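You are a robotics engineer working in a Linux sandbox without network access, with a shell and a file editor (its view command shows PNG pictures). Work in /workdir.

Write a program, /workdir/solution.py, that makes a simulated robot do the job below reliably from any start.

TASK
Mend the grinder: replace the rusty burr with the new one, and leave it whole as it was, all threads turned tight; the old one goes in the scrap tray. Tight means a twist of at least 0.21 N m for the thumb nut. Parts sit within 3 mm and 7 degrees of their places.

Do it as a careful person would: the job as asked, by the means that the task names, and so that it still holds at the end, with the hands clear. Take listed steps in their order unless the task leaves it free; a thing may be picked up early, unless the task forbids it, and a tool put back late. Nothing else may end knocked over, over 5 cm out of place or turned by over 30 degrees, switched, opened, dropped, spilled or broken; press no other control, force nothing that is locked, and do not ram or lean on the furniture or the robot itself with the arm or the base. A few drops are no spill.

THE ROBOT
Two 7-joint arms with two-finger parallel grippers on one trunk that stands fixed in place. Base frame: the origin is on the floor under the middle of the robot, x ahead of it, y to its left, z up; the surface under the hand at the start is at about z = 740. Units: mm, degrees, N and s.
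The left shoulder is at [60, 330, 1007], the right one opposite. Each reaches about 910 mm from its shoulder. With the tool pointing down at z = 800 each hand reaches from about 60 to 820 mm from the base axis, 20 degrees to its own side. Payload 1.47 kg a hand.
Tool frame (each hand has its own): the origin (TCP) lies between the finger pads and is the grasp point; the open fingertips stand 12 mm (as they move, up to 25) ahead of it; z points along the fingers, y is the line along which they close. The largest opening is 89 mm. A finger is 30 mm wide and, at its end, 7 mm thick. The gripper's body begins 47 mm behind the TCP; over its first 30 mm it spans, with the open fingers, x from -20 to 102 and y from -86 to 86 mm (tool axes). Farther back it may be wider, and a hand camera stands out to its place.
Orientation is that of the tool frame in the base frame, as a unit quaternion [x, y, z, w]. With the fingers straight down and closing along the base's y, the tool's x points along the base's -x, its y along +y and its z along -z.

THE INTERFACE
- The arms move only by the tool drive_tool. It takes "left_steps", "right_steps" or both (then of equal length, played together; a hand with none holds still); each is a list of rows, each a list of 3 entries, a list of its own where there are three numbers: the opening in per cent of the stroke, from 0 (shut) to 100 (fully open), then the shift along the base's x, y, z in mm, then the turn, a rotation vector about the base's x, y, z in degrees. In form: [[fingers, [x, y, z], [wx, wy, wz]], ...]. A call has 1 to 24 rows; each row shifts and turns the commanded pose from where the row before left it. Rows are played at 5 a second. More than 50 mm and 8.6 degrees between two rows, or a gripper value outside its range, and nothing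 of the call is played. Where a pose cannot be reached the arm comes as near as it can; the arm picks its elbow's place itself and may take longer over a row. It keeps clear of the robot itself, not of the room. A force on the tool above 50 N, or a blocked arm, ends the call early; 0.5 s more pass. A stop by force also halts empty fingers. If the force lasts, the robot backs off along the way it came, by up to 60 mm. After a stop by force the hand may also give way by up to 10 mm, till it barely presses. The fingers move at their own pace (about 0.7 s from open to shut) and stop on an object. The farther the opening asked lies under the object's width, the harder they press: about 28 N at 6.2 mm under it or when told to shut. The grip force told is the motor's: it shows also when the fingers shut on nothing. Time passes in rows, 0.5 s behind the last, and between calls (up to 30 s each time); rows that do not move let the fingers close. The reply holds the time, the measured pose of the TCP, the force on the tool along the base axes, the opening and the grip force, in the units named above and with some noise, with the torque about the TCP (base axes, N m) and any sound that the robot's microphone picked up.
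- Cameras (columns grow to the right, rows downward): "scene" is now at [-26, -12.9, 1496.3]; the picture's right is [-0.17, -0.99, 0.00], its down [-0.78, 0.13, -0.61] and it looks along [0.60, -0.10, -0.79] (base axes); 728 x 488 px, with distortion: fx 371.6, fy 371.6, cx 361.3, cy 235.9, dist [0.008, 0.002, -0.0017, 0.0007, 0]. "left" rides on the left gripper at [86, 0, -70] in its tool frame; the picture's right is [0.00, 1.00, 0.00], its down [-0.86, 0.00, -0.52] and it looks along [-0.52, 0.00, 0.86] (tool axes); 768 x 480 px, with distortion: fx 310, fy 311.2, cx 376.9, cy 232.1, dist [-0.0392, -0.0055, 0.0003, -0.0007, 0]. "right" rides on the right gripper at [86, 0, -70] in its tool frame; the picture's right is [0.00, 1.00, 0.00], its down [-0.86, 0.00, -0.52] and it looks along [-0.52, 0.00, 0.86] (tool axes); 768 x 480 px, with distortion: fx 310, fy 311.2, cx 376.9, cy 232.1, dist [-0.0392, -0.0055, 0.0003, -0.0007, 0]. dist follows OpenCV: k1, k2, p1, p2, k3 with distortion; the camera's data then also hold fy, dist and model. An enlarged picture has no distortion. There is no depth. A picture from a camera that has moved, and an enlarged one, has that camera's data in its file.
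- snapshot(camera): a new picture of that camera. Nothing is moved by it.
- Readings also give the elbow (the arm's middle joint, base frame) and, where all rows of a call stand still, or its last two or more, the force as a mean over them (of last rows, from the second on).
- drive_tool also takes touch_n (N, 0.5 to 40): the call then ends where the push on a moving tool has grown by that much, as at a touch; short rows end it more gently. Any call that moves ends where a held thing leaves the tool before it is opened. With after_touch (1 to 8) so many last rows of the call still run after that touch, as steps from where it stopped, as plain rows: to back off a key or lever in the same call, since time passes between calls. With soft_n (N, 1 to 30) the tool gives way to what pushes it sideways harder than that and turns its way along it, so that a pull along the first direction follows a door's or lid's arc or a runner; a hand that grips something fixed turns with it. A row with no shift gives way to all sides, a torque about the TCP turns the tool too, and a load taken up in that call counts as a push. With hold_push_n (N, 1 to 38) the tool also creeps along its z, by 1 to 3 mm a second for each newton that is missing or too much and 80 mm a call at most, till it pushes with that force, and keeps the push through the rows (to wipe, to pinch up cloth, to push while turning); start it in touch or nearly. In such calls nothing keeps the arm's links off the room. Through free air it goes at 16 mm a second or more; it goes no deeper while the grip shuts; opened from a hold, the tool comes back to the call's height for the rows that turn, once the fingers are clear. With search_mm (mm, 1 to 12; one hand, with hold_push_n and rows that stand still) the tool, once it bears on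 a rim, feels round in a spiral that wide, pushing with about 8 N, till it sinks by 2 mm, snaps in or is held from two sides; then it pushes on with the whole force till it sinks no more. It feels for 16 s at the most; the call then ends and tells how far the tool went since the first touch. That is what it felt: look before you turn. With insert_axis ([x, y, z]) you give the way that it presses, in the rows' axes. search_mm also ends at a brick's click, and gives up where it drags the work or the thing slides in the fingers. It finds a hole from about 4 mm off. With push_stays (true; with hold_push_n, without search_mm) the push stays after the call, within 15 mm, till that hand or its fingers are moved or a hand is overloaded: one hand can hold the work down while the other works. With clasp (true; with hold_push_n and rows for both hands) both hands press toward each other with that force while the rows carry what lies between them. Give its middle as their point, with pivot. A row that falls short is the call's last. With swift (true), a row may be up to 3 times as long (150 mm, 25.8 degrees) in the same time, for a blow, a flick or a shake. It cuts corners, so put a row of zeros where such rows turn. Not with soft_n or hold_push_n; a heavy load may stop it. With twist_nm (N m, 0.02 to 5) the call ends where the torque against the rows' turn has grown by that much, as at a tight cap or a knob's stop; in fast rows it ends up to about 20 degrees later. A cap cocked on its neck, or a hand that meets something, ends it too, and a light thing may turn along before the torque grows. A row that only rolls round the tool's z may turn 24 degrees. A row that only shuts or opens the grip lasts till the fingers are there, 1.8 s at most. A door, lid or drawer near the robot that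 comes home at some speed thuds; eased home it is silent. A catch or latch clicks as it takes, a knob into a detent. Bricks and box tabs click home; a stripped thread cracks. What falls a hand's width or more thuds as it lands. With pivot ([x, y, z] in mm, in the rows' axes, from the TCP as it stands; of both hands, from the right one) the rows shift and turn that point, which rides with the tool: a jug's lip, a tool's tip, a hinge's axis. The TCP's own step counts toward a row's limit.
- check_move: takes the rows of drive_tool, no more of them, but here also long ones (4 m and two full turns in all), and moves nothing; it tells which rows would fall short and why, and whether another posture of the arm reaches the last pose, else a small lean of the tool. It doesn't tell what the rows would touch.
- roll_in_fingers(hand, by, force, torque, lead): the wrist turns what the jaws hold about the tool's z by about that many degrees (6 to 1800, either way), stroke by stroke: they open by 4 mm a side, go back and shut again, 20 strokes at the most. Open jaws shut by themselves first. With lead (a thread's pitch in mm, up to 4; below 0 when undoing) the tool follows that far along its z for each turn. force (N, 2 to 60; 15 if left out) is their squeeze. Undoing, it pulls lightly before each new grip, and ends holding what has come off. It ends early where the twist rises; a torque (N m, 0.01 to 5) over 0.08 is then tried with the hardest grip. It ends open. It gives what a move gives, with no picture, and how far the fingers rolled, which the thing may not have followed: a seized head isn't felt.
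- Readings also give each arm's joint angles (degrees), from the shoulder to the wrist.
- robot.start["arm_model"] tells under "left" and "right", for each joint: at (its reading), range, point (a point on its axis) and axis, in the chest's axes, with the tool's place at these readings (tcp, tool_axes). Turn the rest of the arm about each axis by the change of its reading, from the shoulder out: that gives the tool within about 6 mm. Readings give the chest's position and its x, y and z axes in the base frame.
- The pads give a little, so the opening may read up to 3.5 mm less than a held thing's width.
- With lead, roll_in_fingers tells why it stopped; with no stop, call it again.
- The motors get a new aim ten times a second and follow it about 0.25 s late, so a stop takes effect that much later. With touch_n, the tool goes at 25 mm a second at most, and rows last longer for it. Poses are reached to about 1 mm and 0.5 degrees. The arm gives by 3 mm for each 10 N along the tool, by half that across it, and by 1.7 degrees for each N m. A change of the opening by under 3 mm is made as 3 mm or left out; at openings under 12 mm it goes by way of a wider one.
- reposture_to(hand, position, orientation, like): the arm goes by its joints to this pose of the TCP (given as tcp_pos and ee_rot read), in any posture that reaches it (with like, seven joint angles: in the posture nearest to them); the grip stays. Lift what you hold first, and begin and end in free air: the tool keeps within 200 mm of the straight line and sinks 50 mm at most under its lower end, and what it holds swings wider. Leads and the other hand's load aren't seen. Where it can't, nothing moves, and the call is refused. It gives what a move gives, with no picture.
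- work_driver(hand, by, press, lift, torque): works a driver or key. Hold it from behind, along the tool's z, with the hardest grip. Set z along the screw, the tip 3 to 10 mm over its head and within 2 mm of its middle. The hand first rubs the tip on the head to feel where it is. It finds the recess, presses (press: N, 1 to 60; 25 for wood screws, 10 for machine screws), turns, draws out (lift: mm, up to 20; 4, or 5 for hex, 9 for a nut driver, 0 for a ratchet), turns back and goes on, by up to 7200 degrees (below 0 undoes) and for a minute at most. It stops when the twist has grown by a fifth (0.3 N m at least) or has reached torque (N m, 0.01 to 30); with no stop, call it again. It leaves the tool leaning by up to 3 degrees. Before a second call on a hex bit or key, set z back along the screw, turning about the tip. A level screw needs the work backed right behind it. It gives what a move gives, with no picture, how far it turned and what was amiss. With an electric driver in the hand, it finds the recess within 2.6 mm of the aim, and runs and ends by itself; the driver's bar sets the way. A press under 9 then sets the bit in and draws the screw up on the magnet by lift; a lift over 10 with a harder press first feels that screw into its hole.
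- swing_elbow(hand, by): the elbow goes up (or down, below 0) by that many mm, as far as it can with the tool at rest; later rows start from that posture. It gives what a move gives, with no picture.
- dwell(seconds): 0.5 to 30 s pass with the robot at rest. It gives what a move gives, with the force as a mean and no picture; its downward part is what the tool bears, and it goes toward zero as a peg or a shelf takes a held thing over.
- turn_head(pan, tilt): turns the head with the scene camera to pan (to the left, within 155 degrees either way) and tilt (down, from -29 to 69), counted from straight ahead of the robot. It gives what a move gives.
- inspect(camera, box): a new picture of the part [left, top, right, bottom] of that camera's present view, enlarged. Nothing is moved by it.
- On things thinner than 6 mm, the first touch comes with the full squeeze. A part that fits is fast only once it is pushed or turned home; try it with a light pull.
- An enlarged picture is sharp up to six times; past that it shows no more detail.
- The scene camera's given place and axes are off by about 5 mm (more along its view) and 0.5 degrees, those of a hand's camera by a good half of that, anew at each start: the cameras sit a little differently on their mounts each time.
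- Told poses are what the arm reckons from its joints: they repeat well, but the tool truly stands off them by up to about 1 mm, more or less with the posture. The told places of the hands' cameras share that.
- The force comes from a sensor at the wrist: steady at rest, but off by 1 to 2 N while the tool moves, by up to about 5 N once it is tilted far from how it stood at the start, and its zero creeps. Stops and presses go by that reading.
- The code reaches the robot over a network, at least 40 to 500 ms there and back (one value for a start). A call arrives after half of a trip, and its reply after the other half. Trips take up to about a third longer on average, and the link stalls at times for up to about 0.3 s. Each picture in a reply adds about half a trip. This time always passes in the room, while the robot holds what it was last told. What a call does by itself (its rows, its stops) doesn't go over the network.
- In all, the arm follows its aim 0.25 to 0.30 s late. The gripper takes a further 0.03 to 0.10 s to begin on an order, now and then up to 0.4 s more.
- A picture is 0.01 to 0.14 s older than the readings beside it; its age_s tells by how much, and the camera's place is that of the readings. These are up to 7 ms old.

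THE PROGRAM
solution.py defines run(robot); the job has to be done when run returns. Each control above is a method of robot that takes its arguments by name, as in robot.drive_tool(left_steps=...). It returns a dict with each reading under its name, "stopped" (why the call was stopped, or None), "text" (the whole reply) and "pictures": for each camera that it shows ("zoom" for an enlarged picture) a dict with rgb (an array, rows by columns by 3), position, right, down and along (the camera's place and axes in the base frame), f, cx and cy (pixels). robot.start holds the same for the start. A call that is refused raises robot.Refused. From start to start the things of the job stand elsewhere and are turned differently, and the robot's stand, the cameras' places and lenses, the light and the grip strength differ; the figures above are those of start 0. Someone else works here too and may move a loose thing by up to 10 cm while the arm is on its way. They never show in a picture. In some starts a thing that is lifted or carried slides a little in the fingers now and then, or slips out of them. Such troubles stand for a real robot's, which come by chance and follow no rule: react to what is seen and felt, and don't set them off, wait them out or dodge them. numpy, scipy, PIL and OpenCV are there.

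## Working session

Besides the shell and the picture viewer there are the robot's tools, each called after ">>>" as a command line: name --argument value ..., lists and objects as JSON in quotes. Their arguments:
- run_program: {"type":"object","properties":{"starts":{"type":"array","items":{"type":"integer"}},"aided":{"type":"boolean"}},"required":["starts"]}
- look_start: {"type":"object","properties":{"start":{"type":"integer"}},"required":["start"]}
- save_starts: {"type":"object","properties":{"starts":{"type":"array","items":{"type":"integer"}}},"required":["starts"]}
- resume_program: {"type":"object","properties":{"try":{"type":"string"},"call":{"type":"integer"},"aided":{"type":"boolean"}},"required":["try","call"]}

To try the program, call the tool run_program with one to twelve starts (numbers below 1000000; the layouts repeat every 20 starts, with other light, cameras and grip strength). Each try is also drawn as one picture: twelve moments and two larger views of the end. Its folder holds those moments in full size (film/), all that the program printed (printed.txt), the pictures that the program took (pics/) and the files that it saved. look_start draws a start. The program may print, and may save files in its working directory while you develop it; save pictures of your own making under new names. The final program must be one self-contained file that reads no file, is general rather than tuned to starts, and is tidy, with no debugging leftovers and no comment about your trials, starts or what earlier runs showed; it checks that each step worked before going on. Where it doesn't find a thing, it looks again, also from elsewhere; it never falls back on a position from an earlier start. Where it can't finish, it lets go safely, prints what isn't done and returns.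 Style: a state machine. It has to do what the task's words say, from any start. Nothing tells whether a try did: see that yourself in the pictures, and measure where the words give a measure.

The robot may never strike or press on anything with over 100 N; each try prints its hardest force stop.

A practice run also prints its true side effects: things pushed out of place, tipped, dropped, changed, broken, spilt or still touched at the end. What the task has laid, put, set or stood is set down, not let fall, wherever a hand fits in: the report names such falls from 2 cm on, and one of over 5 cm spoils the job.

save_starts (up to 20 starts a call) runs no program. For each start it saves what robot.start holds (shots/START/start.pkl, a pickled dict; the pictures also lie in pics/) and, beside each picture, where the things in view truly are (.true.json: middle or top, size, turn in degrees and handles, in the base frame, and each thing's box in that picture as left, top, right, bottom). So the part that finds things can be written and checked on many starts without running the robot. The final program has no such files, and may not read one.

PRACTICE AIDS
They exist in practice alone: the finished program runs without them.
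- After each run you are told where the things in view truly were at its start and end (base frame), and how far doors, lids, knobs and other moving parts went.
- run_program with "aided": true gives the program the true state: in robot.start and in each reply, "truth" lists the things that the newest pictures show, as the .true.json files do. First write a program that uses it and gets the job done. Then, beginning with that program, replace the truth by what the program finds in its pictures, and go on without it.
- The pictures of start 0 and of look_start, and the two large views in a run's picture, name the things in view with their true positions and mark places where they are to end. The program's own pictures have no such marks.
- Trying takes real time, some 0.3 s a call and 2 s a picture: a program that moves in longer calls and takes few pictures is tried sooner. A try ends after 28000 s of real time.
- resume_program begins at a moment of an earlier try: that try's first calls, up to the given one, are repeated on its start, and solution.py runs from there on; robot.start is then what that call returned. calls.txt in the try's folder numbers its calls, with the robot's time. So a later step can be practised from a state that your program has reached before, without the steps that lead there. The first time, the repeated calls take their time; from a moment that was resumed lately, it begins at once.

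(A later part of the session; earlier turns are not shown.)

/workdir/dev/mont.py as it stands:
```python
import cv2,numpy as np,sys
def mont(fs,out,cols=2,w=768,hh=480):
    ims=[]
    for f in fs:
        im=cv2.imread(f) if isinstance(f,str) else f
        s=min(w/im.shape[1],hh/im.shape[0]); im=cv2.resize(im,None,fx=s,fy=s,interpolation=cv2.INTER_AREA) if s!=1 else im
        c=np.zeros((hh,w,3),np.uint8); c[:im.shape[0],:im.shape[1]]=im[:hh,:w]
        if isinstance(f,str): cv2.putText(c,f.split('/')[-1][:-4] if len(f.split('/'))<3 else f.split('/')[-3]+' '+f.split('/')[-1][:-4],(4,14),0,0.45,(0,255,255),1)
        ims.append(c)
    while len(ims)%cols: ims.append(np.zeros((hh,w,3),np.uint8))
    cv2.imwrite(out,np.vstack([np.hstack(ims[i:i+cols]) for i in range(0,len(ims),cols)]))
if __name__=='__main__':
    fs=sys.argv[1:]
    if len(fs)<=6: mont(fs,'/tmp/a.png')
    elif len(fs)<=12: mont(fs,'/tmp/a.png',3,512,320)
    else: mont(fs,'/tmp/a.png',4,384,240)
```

View /workdir/runs/010_start0/film.png

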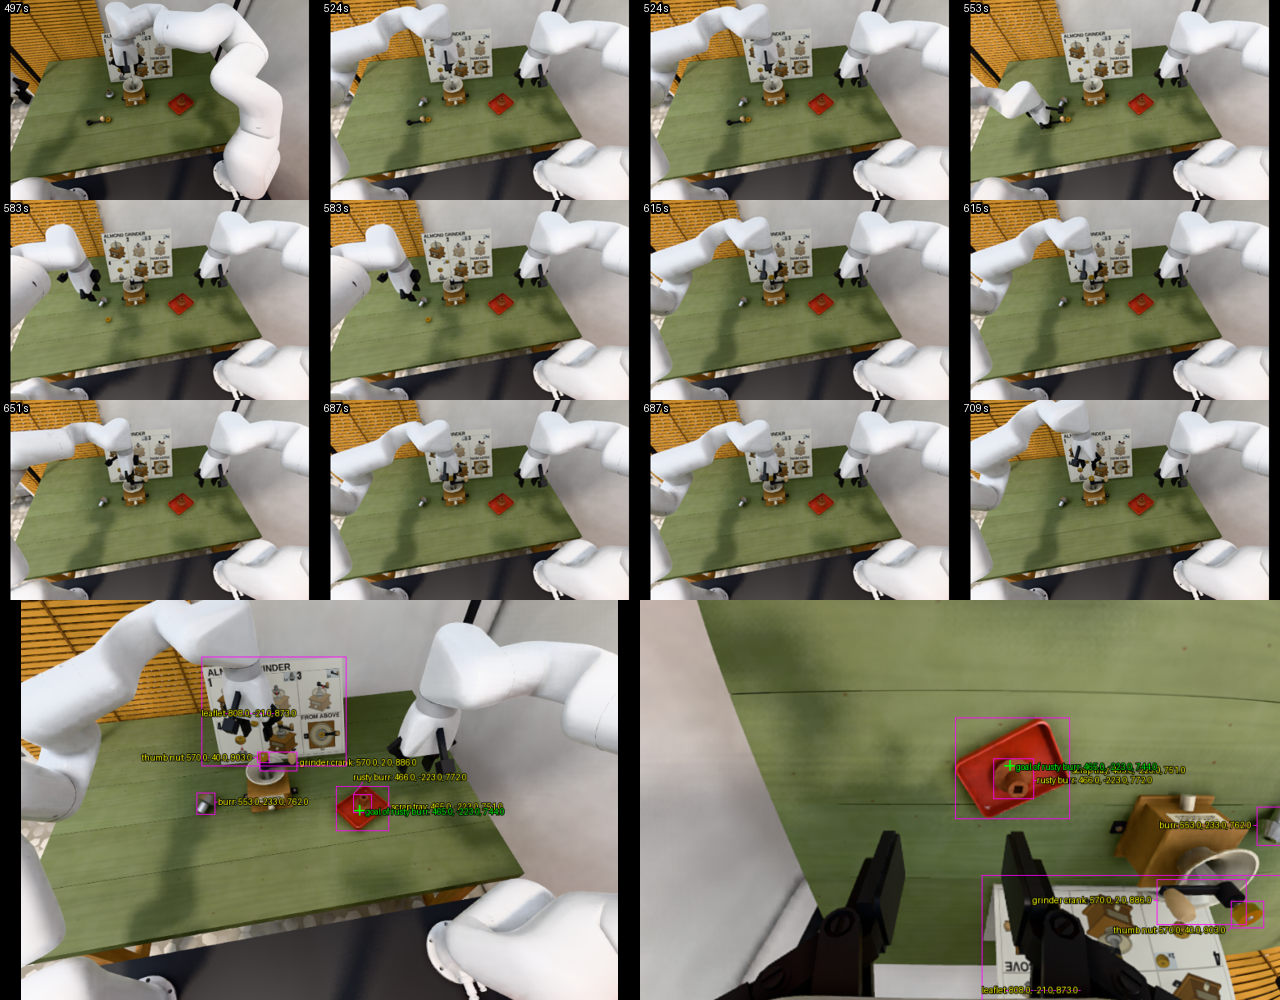

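```bash
cd /workdir; ls runs/010_start0/film runs/010_start0/pics | head -40; sed -n '140,175p' runs/010_start0/calls.txt
```

```text
runs/010_start0/film:
00_497s.png
01_524s.png
02_524s.png
03_553s.png
04_583s.png
05_583s.png
06_615s.png
07_615s.png
08_651s.png
09_687s.png
10_687s.png
11_709s.png

runs/010_start0/pics:
234_left.json
234_left.png
237_left.json
237_left.png
243_left.json
243_left.png
248_left.json
248_left.png
253_left.json
253_left.png
259_left.json
259_left.png
264_left.json
264_left.png
269_left.json
269_left.png
275_left.json
275_left.png
280_left.json
280_left.png
287_left.json
287_left.png
140 520.8 s drive_tool
141 521.9 s drive_tool
142 522.9 s drive_tool
143 524.0 s drive_tool
144 525.0 s drive_tool
145 526.0 s drive_tool
146 526.3 s snapshot
147 528.4 s drive_tool
148 530.2 s drive_tool
149 532.0 s drive_tool
150 533.9 s drive_tool
151 535.7 s drive_tool
152 536.0 s snapshot
153 537.7 s drive_tool
154 539.7 s drive_tool
155 543.0 s drive_tool
156 544.9 s drive_tool
157 546.0 s drive_tool
158 547.0 s drive_tool
159 548.1 s drive_tool
160 549.1 s drive_tool
161 550.4 s drive_tool
162 551.5 s drive_tool
163 552.5 s drive_tool
164 553.6 s drive_tool
165 554.6 s drive_tool
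166 556.0 s drive_tool
167 556.3 s snapshot
168 558.6 s drive_tool
169 561.0 s drive_tool
170 562.2 s drive_tool
171 563.3 s drive_tool
172 564.4 s drive_tool
173 565.4 s drive_tool
174 565.7 s snapshot
175 567.8 s drive_tool
```

```bash
cd /workdir; ls runs/009_start0/pics/*.png; python3 dev/mont.py $(ls runs/009_start0/pics/*.png | sed -n '2,4p;6,7p;10p')
```

```text
runs/009_start0/pics/158_zoom.png
runs/009_start0/pics/165_zoom.png
runs/009_start0/pics/174_left.png
runs/009_start0/pics/180_left.png
runs/009_start0/pics/196_left.png
runs/009_start0/pics/203_left.png
runs/009_start0/pics/209_left.png
runs/009_start0/pics/225_left.png
runs/009_start0/pics/230_left.png
runs/009_start0/pics/232_left.png
```

View /tmp/a.png

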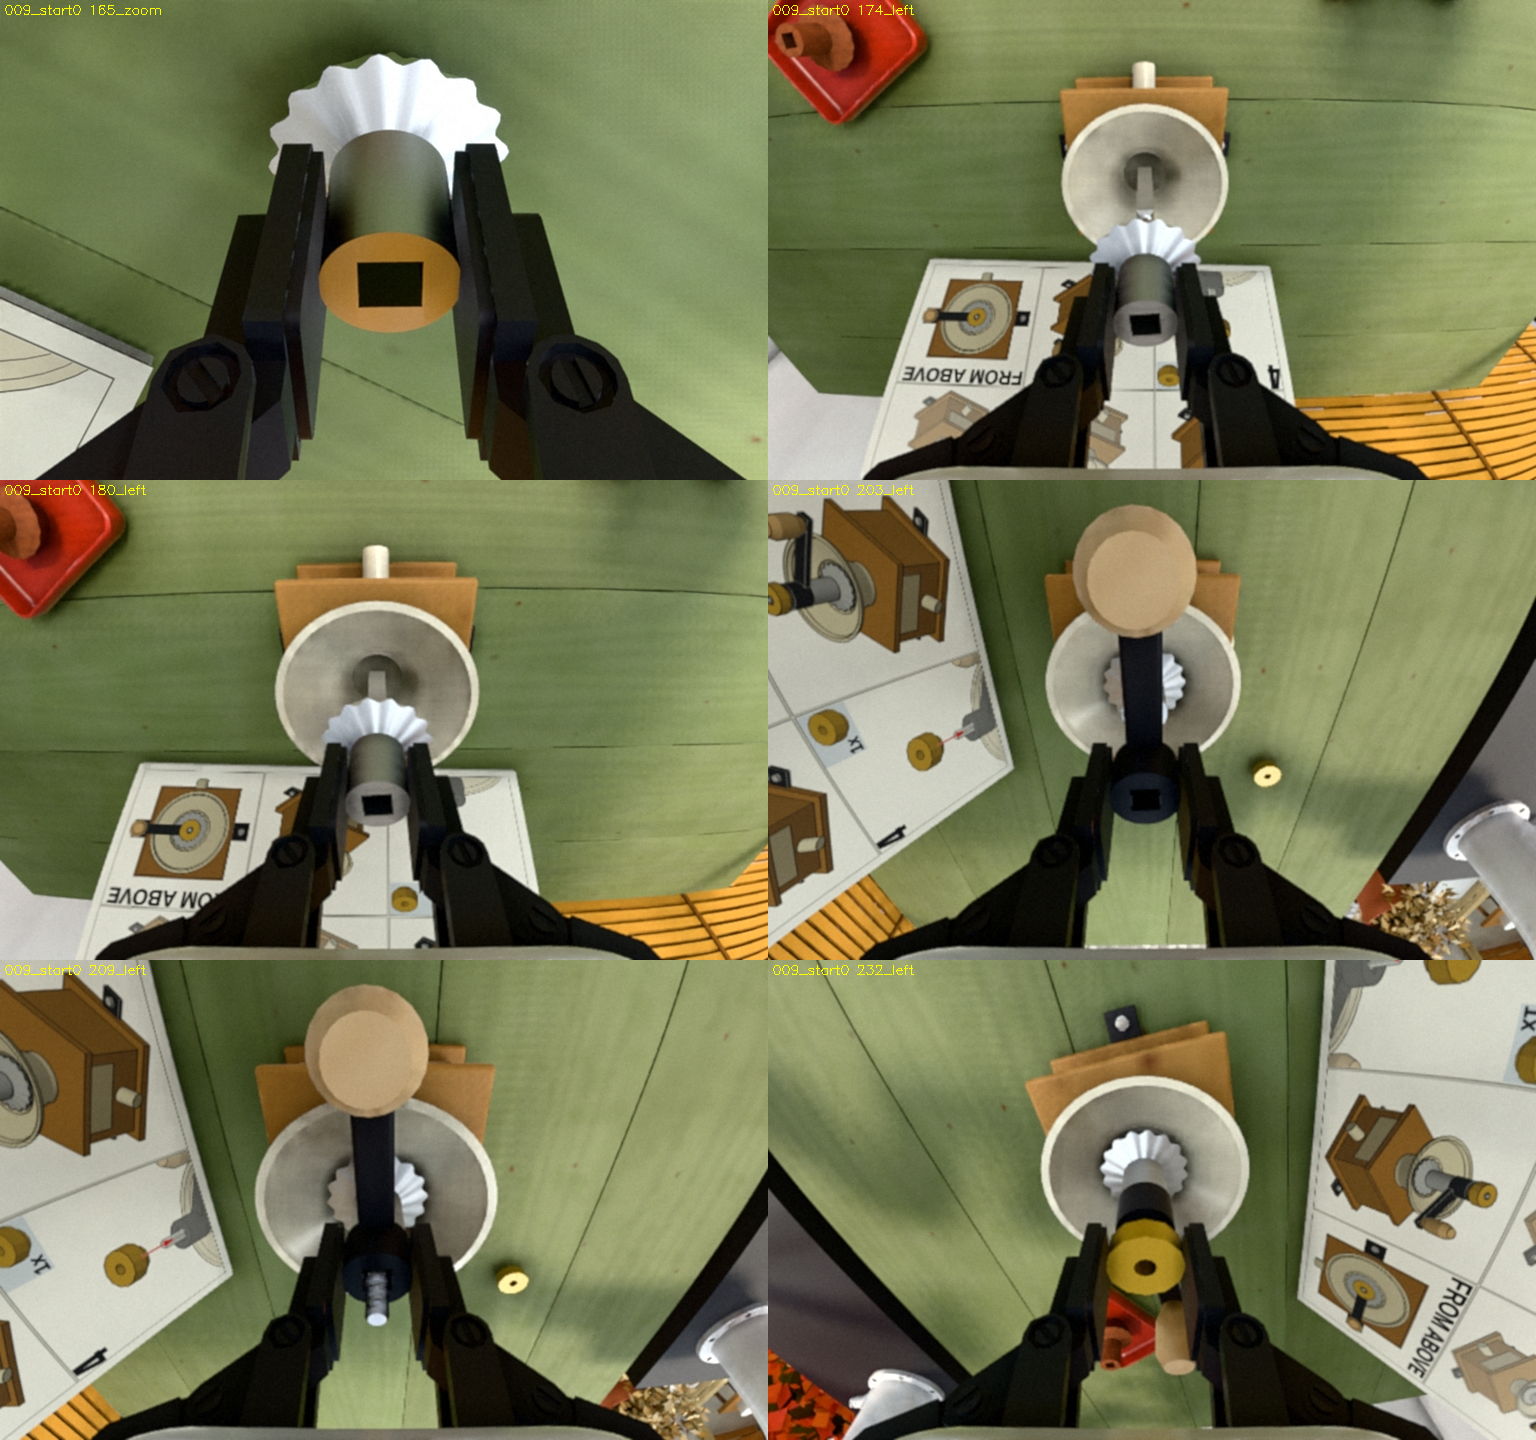

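```bash
cd /workdir; cat > dev/aided.py <<'EOF'
import numpy as np, cv2, pickle
from scipy.spatial.transform import Rotation as Rot
DOWN = Rot.from_quat([0,1,0,0])
def down(yaw=0.): return Rot.from_euler('z',yaw,degrees=True)*DOWN
def wrap(a,p=360.): return (a+p/2)%p-p/2
class Lost(Exception): pass
class H:
    def __init__(s, robot):
        s.r=robot; s.last=dict(robot.start); s.open={'left':100,'right':100}; s.yaw={'left':0.,'right':0.}
        s.T={}; s.held=None; s.rel=None; s.log=[]; s.busy=None; s.n=0; s.upd(robot.start,'start')
        s.cmd={h:s.pos(h) for h in s.open}; s.cmdR={h:s.rot(h) for h in s.open}
    def pos(s,h): return np.array(s.last[h+'_tcp_pos'],float)
    def rot(s,h): return Rot.from_quat(s.last[h+'_ee_rot'])
    def myaw(s,h): return (s.rot(h)*DOWN.inv()).as_euler('zyx',degrees=True)[0]
    def upd(s,r,name):
        for t in r.get('truth',[]):
            if 'centre' not in t: continue
            n=t['name']; o=s.T.get(n); s.T[n]=t
            if o is None and n=='leaflet': print('leaflet',t)
            if s.held and s.held[0]==n:
                h=s.held[1]; rel=np.r_[s.rot(h).inv().apply(np.array(t['centre'])-s.pos(h)),wrap(t['yaw']-s.myaw(h)),t['tilt']]
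                if s.rel is None: s.rel=rel
                d=rel-s.rel; d[3]=wrap(d[3])
                if np.abs(d[:3]).max()>1.7 or abs(d[3])>1.7 or abs(d[4])>1.5:
                    print('  SLIDE',n,'call',s.n,'t',s.last['time'],d.round(1),'tcp',s.pos(h),'gap',s.last[h+'_finger_gap'],s.last[h+'_grip_force'],t['centre'],t['tilt']); s.rel=rel
            elif o is not None and n!=s.busy and (np.abs(np.array(o['centre'])-t['centre']).max()>2.5):
                print('  MOVED',n,'call',s.n,'t',s.last['time'],o['centre'],o['yaw'],'->',t['centre'],t['yaw'],t['tilt'],'hands',s.pos('left'),s.pos('right'))
    def call(s,name,tag=None,**k):
        r=getattr(s.r,name)(**k); s.last={**s.last,**r}; s.n+=1; s.upd(r,name)
        ex=[l for l in r['text'].split('\n') if 'sound' in l.lower() or 'heard' in l.lower()]
        if ex: print('  SOUND',s.n,ex)
        if r['pictures']:
            s.log.append(dict(tag=tag,n=s.n,camera=k.get('camera'),truth=dict(s.T),read={a:b for a,b in s.last.items() if a.endswith(('tcp_pos','ee_rot','finger_gap','angles'))},
               pic={a:(cv2.imencode('.png',b)[1] if a=='rgb' else b) for a,b in list(r['pictures'].values())[0].items()}))
        return r
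    def rows(s,h,n,d,w,op=None,**k):
        if op is not None: s.open[h]=op
        d=np.array(d,float); w=np.array(w,float)
        rows=[[s.open[h],(d/n).tolist(),(w/n).tolist()]]*n
        for i in range(0,n,24):
            r=s.call('drive_tool',**{h+'_steps':rows[i:i+24]},**k)
            if r['stopped']: break
        if r['stopped']:
            s.cmd[h]=s.pos(h); s.cmdR[h]=s.rot(h); s.yaw[h]+=wrap(s.myaw(h)-s.yaw[h]) if abs(w[2])<170 else 0
            if 'as much as was asked' not in r['stopped'] and 'torque grew' not in r['stopped']: print('  STOP',s.n,r['stopped'],s.pos(h))
        else:
            s.cmd[h]=s.cmd[h]+d; s.cmdR[h]=Rot.from_rotvec(w,degrees=True)*s.cmdR[h]
            e=s.pos(h)-s.cmd[h]
            if np.linalg.norm(e)>3: print('  SHORT',s.n,e.round(1),s.pos(h),s.last[h+'_joint angles'])
        return r
    def move(s,h,p=None,yaw=None,op=None,step=40,**k):
        d=np.zeros(3) if p is None else np.array(p,float)-s.cmd[h]
        dy=0 if yaw is None else yaw-s.yaw[h]
        if abs(dy)>30:
            s.rows(h,int(np.ceil(abs(dy)/23)),[0,0,0],[0,0,dy],op); s.yaw[h]=yaw
        if yaw is not None: s.yaw[h]=yaw
        w=(down(s.yaw[h])*s.cmdR[h].inv()).as_rotvec(degrees=True)
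        n=int(max(1,np.ceil(np.linalg.norm(d)/step),np.ceil(np.linalg.norm(w)/8)))
        return s.rows(h,n,d,w,op,**k)
    def show(s,h,tag=''):
        r=s.last
        print(tag,s.n,'t',r['time'],h,r[h+'_tcp_pos'],np.round((s.rot(h)*DOWN.inv()).as_euler('zyx',degrees=True),1),'F',r[h+'_ft_force'],'T',r[h+'_torque'],'gap',r[h+'_finger_gap'],r[h+'_grip_force'],'J7',r[h+'_joint angles'][6],'stop' if r['stopped'] else '')
    def zoom(s,h,P,half,tag):
        R=s.rot(h); d=R.inv().apply(np.array(P)-s.pos(h))-[86,0,-70]; z=d@[-.515,0,.857]
        u=377+310*d[1]/z; v=232+310*(d@[-.857,0,-.515])/z; half=310*half/z
        return s.call('inspect',tag,camera=h,box=[int(max(0,u-half*1.6)),int(max(0,v-half)),int(min(768,u+half*1.6)),int(min(480,v+half))])
    def grab(s,h,n):
        s.move(h,op=0); s.held=(n,h); s.rel=None; s.upd(s.last,''); s.busy=n; print('grab',n,s.n,s.last['time'],s.last[h+'_finger_gap'])
    def free(s,h):
        s.held=None; s.move(h,op=55); s.move(h,s.cmd[h]+[0,0,50]); s.busy=None
    def ok(s,h):
        if s.last[h+'_finger_gap']<15:
            s.call('dwell',seconds=3); s.call('snapshot','lost',camera='scene'); s.move(h,op=100); s.call('snapshot','lost',camera=h)
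            raise Lost(s.held[0]+' '+str(s.T[s.held[0]]))
    def carry(s,h,xy,yaw,z=985):
        s.move(h,[*s.cmd[h][:2],z]); s.ok(h); s.move(h,[*xy,z],yaw); s.ok(h)
    def at(s,n):
        t=s.T[n]; c=np.array(t['centre'])
        if n=='grinder crank': c=c-37.5*np.array([np.cos(np.radians(t['yaw'])),np.sin(np.radians(t['yaw'])),0])
        return c[:2],t['yaw']
    def setdown(s,h,z):
        s.move(h,[*s.cmd[h][:2],z+15]); s.ok(h); s.move(h,[*s.cmd[h][:2],z-10],step=2,touch_n=2); s.free(h)
    def pick(s,h,n,z,yawf):
        for i in range(4):
            xy,y=s.at(n); yaw=yawf(y)
            s.move(h,[*s.cmd[h][:2],985]); s.move(h,[*xy,985],yaw,op=55); s.zoom(h,[*xy,750],90,'far '+n)
            s.move(h,[*xy,z+55]); s.zoom(h,[*xy,z-20],45 if n!='grinder crank' else 80,'hover '+n)
            if np.linalg.norm(s.at(n)[0]-xy)>2: continue
            s.move(h,[*xy,z],step=10,touch_n=8); 
            if np.linalg.norm(s.at(n)[0]-xy)>2: continue
            s.grab(h,n); return
    def insert(s,h,n,A,ztop,zseat,period):
        for i in range(2):
            xy,y=s.at(n); s.move(h,[*(s.cmd[h][:2]+A-xy),ztop],s.yaw[h]+(wrap(-90-y,period) if period else 0))
        s.zoom(h,[*A,ztop-50],70,'over '+n); s.zoom(h,[*A,ztop-20],30,'hand '+n); s.ok(h)
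        s.held=None
        s.move(h,[*s.cmd[h][:2],zseat-4],step=3,touch_n=12 if period else 4); s.show(h,'inserted '+n); print('    ',s.T[n])
def job(h):
    L,R='left','right'
    h.move(R,[330,-380,1100]); h.move(L,[330,400,1100])
    h.call('snapshot','scene',camera='scene')
    A=h.at('thumb nut')[0]
    for yaw in (0,180,90):
        h.move(L,[*A,975],yaw,op=55); h.zoom(L,[*A,875],65,'grinder')
    h.zoom(L,[*A,905],25,'nut on')
    h.move(L,[*A,924],-25,step=10); h.busy='thumb nut'
    for i in range(12):
        h.move(L,op=0); h.rows(L,12,[0,0,1.25*270/360],[0,0,270]); h.yaw[L]+=270; f0=h.last[L+'_ft_force'][2]
        if i>=6:
            h.rows(L,2,[0,0,3],[0,0,0]); f=h.last[L+'_ft_force'][2]; print('  pull',i,f0,f,h.T['thumb nut']['centre'])
            if f>-4: break
            h.rows(L,1,[0,0,-3],[0,0,0])
        h.move(L,op=48); h.move(L,yaw=-25)
    h.grab(L,'thumb nut')
    B=h.at('burr')[0]
    spots=[np.array(p) for p in [(430,330),(400,220),(520,400),(400,100),(420,-20),(350,430)]]
    spots=[p for p in spots if np.linalg.norm(p-B)>130 and np.linalg.norm(p-B-[0,75])>110]
    h.move(L,h.cmd[L]+[0,0,15],step=4)
    h.carry(L,spots[0]+[0,40],0); h.setdown(L,770)
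    h.carry_free=None
    h.move(L,[*h.cmd[L][:2],985]); h.move(L,[*A,985],90); h.move(L,[*A,950]); h.zoom(L,[*A,880],70,'crank on')
    h.move(L,[*A,905],step=10); h.grab(L,'grinder crank'); h.move(L,[*A,950],step=5)
    h.carry(L,spots[1],90); h.setdown(L,769)
    h.move(L,[*h.cmd[L][:2],1050]); h.move(L,[330,400,1100],0)
    h.move(R,[*A,985],0,op=55); h.zoom(R,[*A,870],65,'rusty on'); h.move(R,[*A,880],step=15); h.grab(R,'rusty burr')
    h.move(R,[*A,985],step=10); h.ok(R)
    for i in range(2): h.carry(R,h.at('scrap tray')[0],0)
    h.zoom(R,[*h.at('scrap tray')[0],750],110,'tray'); h.setdown(R,804)
    h.move(R,[*h.cmd[R][:2],1050])
    hb=L if h.at('burr')[0][1]>-40 else R
    if hb==L: h.move(R,[330,-380,1100])
    h.pick(hb,'burr',802,lambda y:wrap(y,90)+(0 if hb==R or wrap(y,90)>-25 else 90))
    h.carry(hb,A,0); h.insert(hb,'burr',A,980,882,90); h.free(hb); h.move(hb,[*A,985]); h.zoom(hb,[*A,870],65,'burr on')
    if hb==R: h.move(R,[330,-380,1100])
    h.pick(L,'grinder crank',769,lambda y:wrap(y+180-90)+90)
    h.carry(L,A,90); h.insert(L,'grinder crank',A,946,905,360); h.free(L)
    h.pick(L,'thumb nut',770,lambda y:wrap(y,30))
    h.carry(L,A,245); h.insert(L,'thumb nut',A,950,930,0)
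    for i in range(12):
        r=h.rows(L,12,[0,0,-1.25*270/360],[0,0,-270],op=0,twist_nm=0.1)
        if r['stopped']: h.show(L,'twist'); break
        h.yaw[L]-=270; h.move(L,op=48); h.move(L,yaw=245); h.move(L,op=0)
    for i in range(20):
        r=h.rows(L,2,[0,0,0],[0,0,-3])
        if r[L+'_torque'][2]>0.33: break
    h.show(L,'tight %d'%i); h.yaw[L]=h.myaw(L)%360 if h.myaw(L)<-60 else h.myaw(L); h.free(L); h.zoom(L,[*A,875],65,'done'); h.move(L,[330,400,1100])
def run(robot):
    h=H(robot)
    try: job(h)
    except Lost as e: print('LOST',e)
    finally: pickle.dump(h.log,open('log.pkl','wb'))
EOF
cp dev/aided.py solution.py
```

```text
(no output)
```

>>> run_program --starts '[1,2]' --aided true

```text
start 1: the program ran to its end; ended at 167 s after 96 calls; force stops 0; side effects: none; picture: runs/011_start1/film.png
truly, at the start (base frame, mm): burr middle [671.0, -85.0, 768.0], turned 172.0 degrees; grinder crank middle [570.0, 2.0, 897.0], turned -90.0 degrees; thumb nut middle [570.0, 40.0, 903.0], turned -90.0 degrees; rusty burr middle [570.0, 40.0, 848.0], turned -90.0 degrees; scrap top [543.0, -192.0, 744.0], turned -61.0 degrees; scrap tray middle [543.0, -192.0, 751.0], turned -61.0 degrees
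truly, at the end (base frame, mm): burr middle [671.0, -85.0, 768.0], turned 172.0 degrees; grinder crank middle [401.0, 183.0, 761.0], turned -90.0 degrees; thumb nut middle [430.0, 370.0, 747.0], turned -65.0 degrees; rusty burr middle [570.0, 39.0, 848.0], turned -90.0 degrees; scrap top [543.0, -192.0, 744.0], turned -61.0 degrees; scrap tray middle [543.0, -192.0, 751.0], turned -61.0 degrees; leaflet middle [840.0, 172.0, 873.0], turned -93.0 degrees
leaflet {'name': 'leaflet', 'centre': [840.0, 172.0, 873.0], 'size': [420.0, 193.0, 265.0], 'yaw': -93.0, 'tilt': 0, 'foot_top_z': [740.0, 1005.0]}
  pull 6 -0.1 -7.0 [570.0, 40.0, 910.0]
  pull 7 -0.4 -7.4 [570.0, 40.0, 911.0]
  pull 8 -0.5 -1.0 [570.0, 40.0, 915.0]
grab thumb nut 62 107.2 29.6
  SHORT 63 [ 0.4 -0.2  3.2] [570.4  39.8 953.6] [60.4, 28.3, -39.4, 87.9, 18.6, 70.4, 83.0]
  SHORT 65 [0.5 0.  3.3] [570.5  40.  988.3] [33.7, 22.6, -5.2, 83.9, 2.1, 73.5, -151.3]
grab grinder crank 77 133.7 26.0
  SLIDE grinder crank call 81 t 141.4 [ 1.1 -0.4  2.7  0.   4. ] tcp [400.  219.8 783.6] gap 26.0 28.2 [400.0, 181.0, 772.0] 7
grab rusty burr 91 159.4 24.0
  SLIDE rusty burr call 92 t 161.3 [-0.6 -0.4 42.   0.   0. ] tcp [569.9  39.8 922.6] gap 7.6 27.4 [570.0, 39.0, 848.0] 0
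  STOP 92 stopped in row 6 (right hand): the held thing left the tool; the commanded pose is now the measured one [569.9  39.8 922.6]
LOST rusty burr {'name': 'rusty burr', 'centre': [570.0, 39.0, 848.0], 'size': [51.0, 51.0, 56.0], 'yaw': -90.0, 'tilt': 0, 'foot_top_z': [820.0, 876.0]}

start 2: the program ran to its end; ended at 123 s after 61 calls; force stops 0; side effects: none; picture: runs/011_start2/film.png
truly, at the start (base frame, mm): burr middle [429.0, -16.0, 768.0], turned -110.0 degrees; grinder crank middle [570.0, 2.0, 897.0], turned -90.0 degrees; thumb nut middle [570.0, 40.0, 903.0], turned -90.0 degrees; rusty burr middle [570.0, 40.0, 848.0], turned -90.0 degrees; scrap top [621.0, -228.0, 744.0], turned -90.0 degrees
truly, at the end (base frame, mm): burr middle [429.0, -16.0, 768.0], turned -110.0 degrees; grinder crank middle [570.0, 2.0, 896.0], turned -90.0 degrees; thumb nut middle [570.0, 40.0, 911.0], turned -100.0 degrees; rusty burr middle [570.0, 40.0, 848.0], turned -90.0 degrees; scrap top [621.0, -228.0, 744.0], turned -90.0 degrees; leaflet middle [814.0, 217.0, 873.0], turned -101.0 degrees; scrap tray middle [621.0, -228.0, 751.0], turned -90.0 degrees
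leaflet {'name': 'leaflet', 'centre': [814.0, 217.0, 873.0], 'size': [420.0, 193.0, 265.0], 'yaw': -101.0, 'tilt': 0, 'foot_top_z': [740.0, 1005.0]}
  pull 6 1.0 -5.8 [570.0, 40.0, 910.0]
  pull 7 -0.2 -3.0 [570.0, 40.0, 911.0]
grab thumb nut 55 113.0 29.5
  SLIDE thumb nut call 56 t 114.7 [-0.4  0.2  6.3 -8.1  0. ] tcp [570.1  40.2 939.9] gap 28.8 27.3 [570.0, 40.0, 911.0] 0
  SHORT 56 [ 0.1  0.2 -9.6] [570.1  40.2 939.9] [61.4, 29.2, -40.5, 89.4, 19.8, 68.9, 82.7]
  SLIDE thumb nut call 57 t 116.0 [-1.1 -0.1 48.6  0.1  0. ] tcp [570.2  41.5 988.5] gap 0.0 22.8 [570.0, 40.0, 911.0] 0
  STOP 57 stopped in row 1 (left hand): the held thing left the tool; the commanded pose is now the measured one [570.2  41.5 988.5]
LOST thumb nut {'name': 'thumb nut', 'centre': [570.0, 40.0, 911.0], 'size': [30.0, 30.0, 15.0], 'yaw': -100.0, 'tilt': 0, 'foot_top_z': [903.0, 918.0]}
```

```bash
cd /workdir; ls runs runs/011*
```

```text
runs:
002_start1
003_start0
004_start0
005_start0
006_start0
007_start0
008_start0
009_start0
010_start0
011_start1
011_start2

runs/011_start1:
calls.txt
film
film.png
log.pkl
pics
printed.txt
solution.py

runs/011_start2:
calls.txt
film
film.png
log.pkl
pics
printed.txt
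solution.py
```

```bash
cd /workdir; python3 - <<'EOF'
s=open('dev/aided.py').read()
i=s.index('def job(h):')
s=s[:i]+'''
def job(h):
    L,R='left','right'
    h.move(R,[330,-380,1100]); h.move(L,[330,400,1100])
    h.call('snapshot','scene',camera='scene')
    hb=L if h.at('burr')[0][1]>-40 else R
    n='burr'
    for k in range(4):
        for i in range(4):
            xy,y=h.at(n); yaw=wrap(y,90)+(0 if hb==R or wrap(y,90)>-25 else 90)
            h.move(hb,[*xy,985 if k==0 else 857],yaw,op=55); h.move(hb,[*xy,857])
            if k==0: h.zoom(hb,[*xy,782],45,'hover burr')
            if np.linalg.norm(h.at(n)[0]-xy)>2: continue
            h.move(hb,[*xy,802],step=15)
            if np.linalg.norm(h.at(n)[0]-xy)>2: h.move(hb,[*xy,857]); continue
            break
        h.grab(hb,n)
        try:
            h.carry(hb,[420,250 if hb==L else -150],0)
            h.carry(hb,xy,0)
            if k==0: h.zoom(hb,[*xy,965],45,'hand burr')
            h.setdown(hb,802)
        except Lost as e:
            print('LOST',e); h.held=None; h.busy=None
            if h.T[n]['tilt']>10 or h.T[n]['centre'][2]>770: return
def run(robot):
    h=H(robot)
    try: job(h)
    except Lost as e: print('LOST',e)
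    finally: pickle.dump(h.log,open('log.pkl','wb'))
'''
open('solution.py','w').write(s)
EOF
```

```text
(no output)
```

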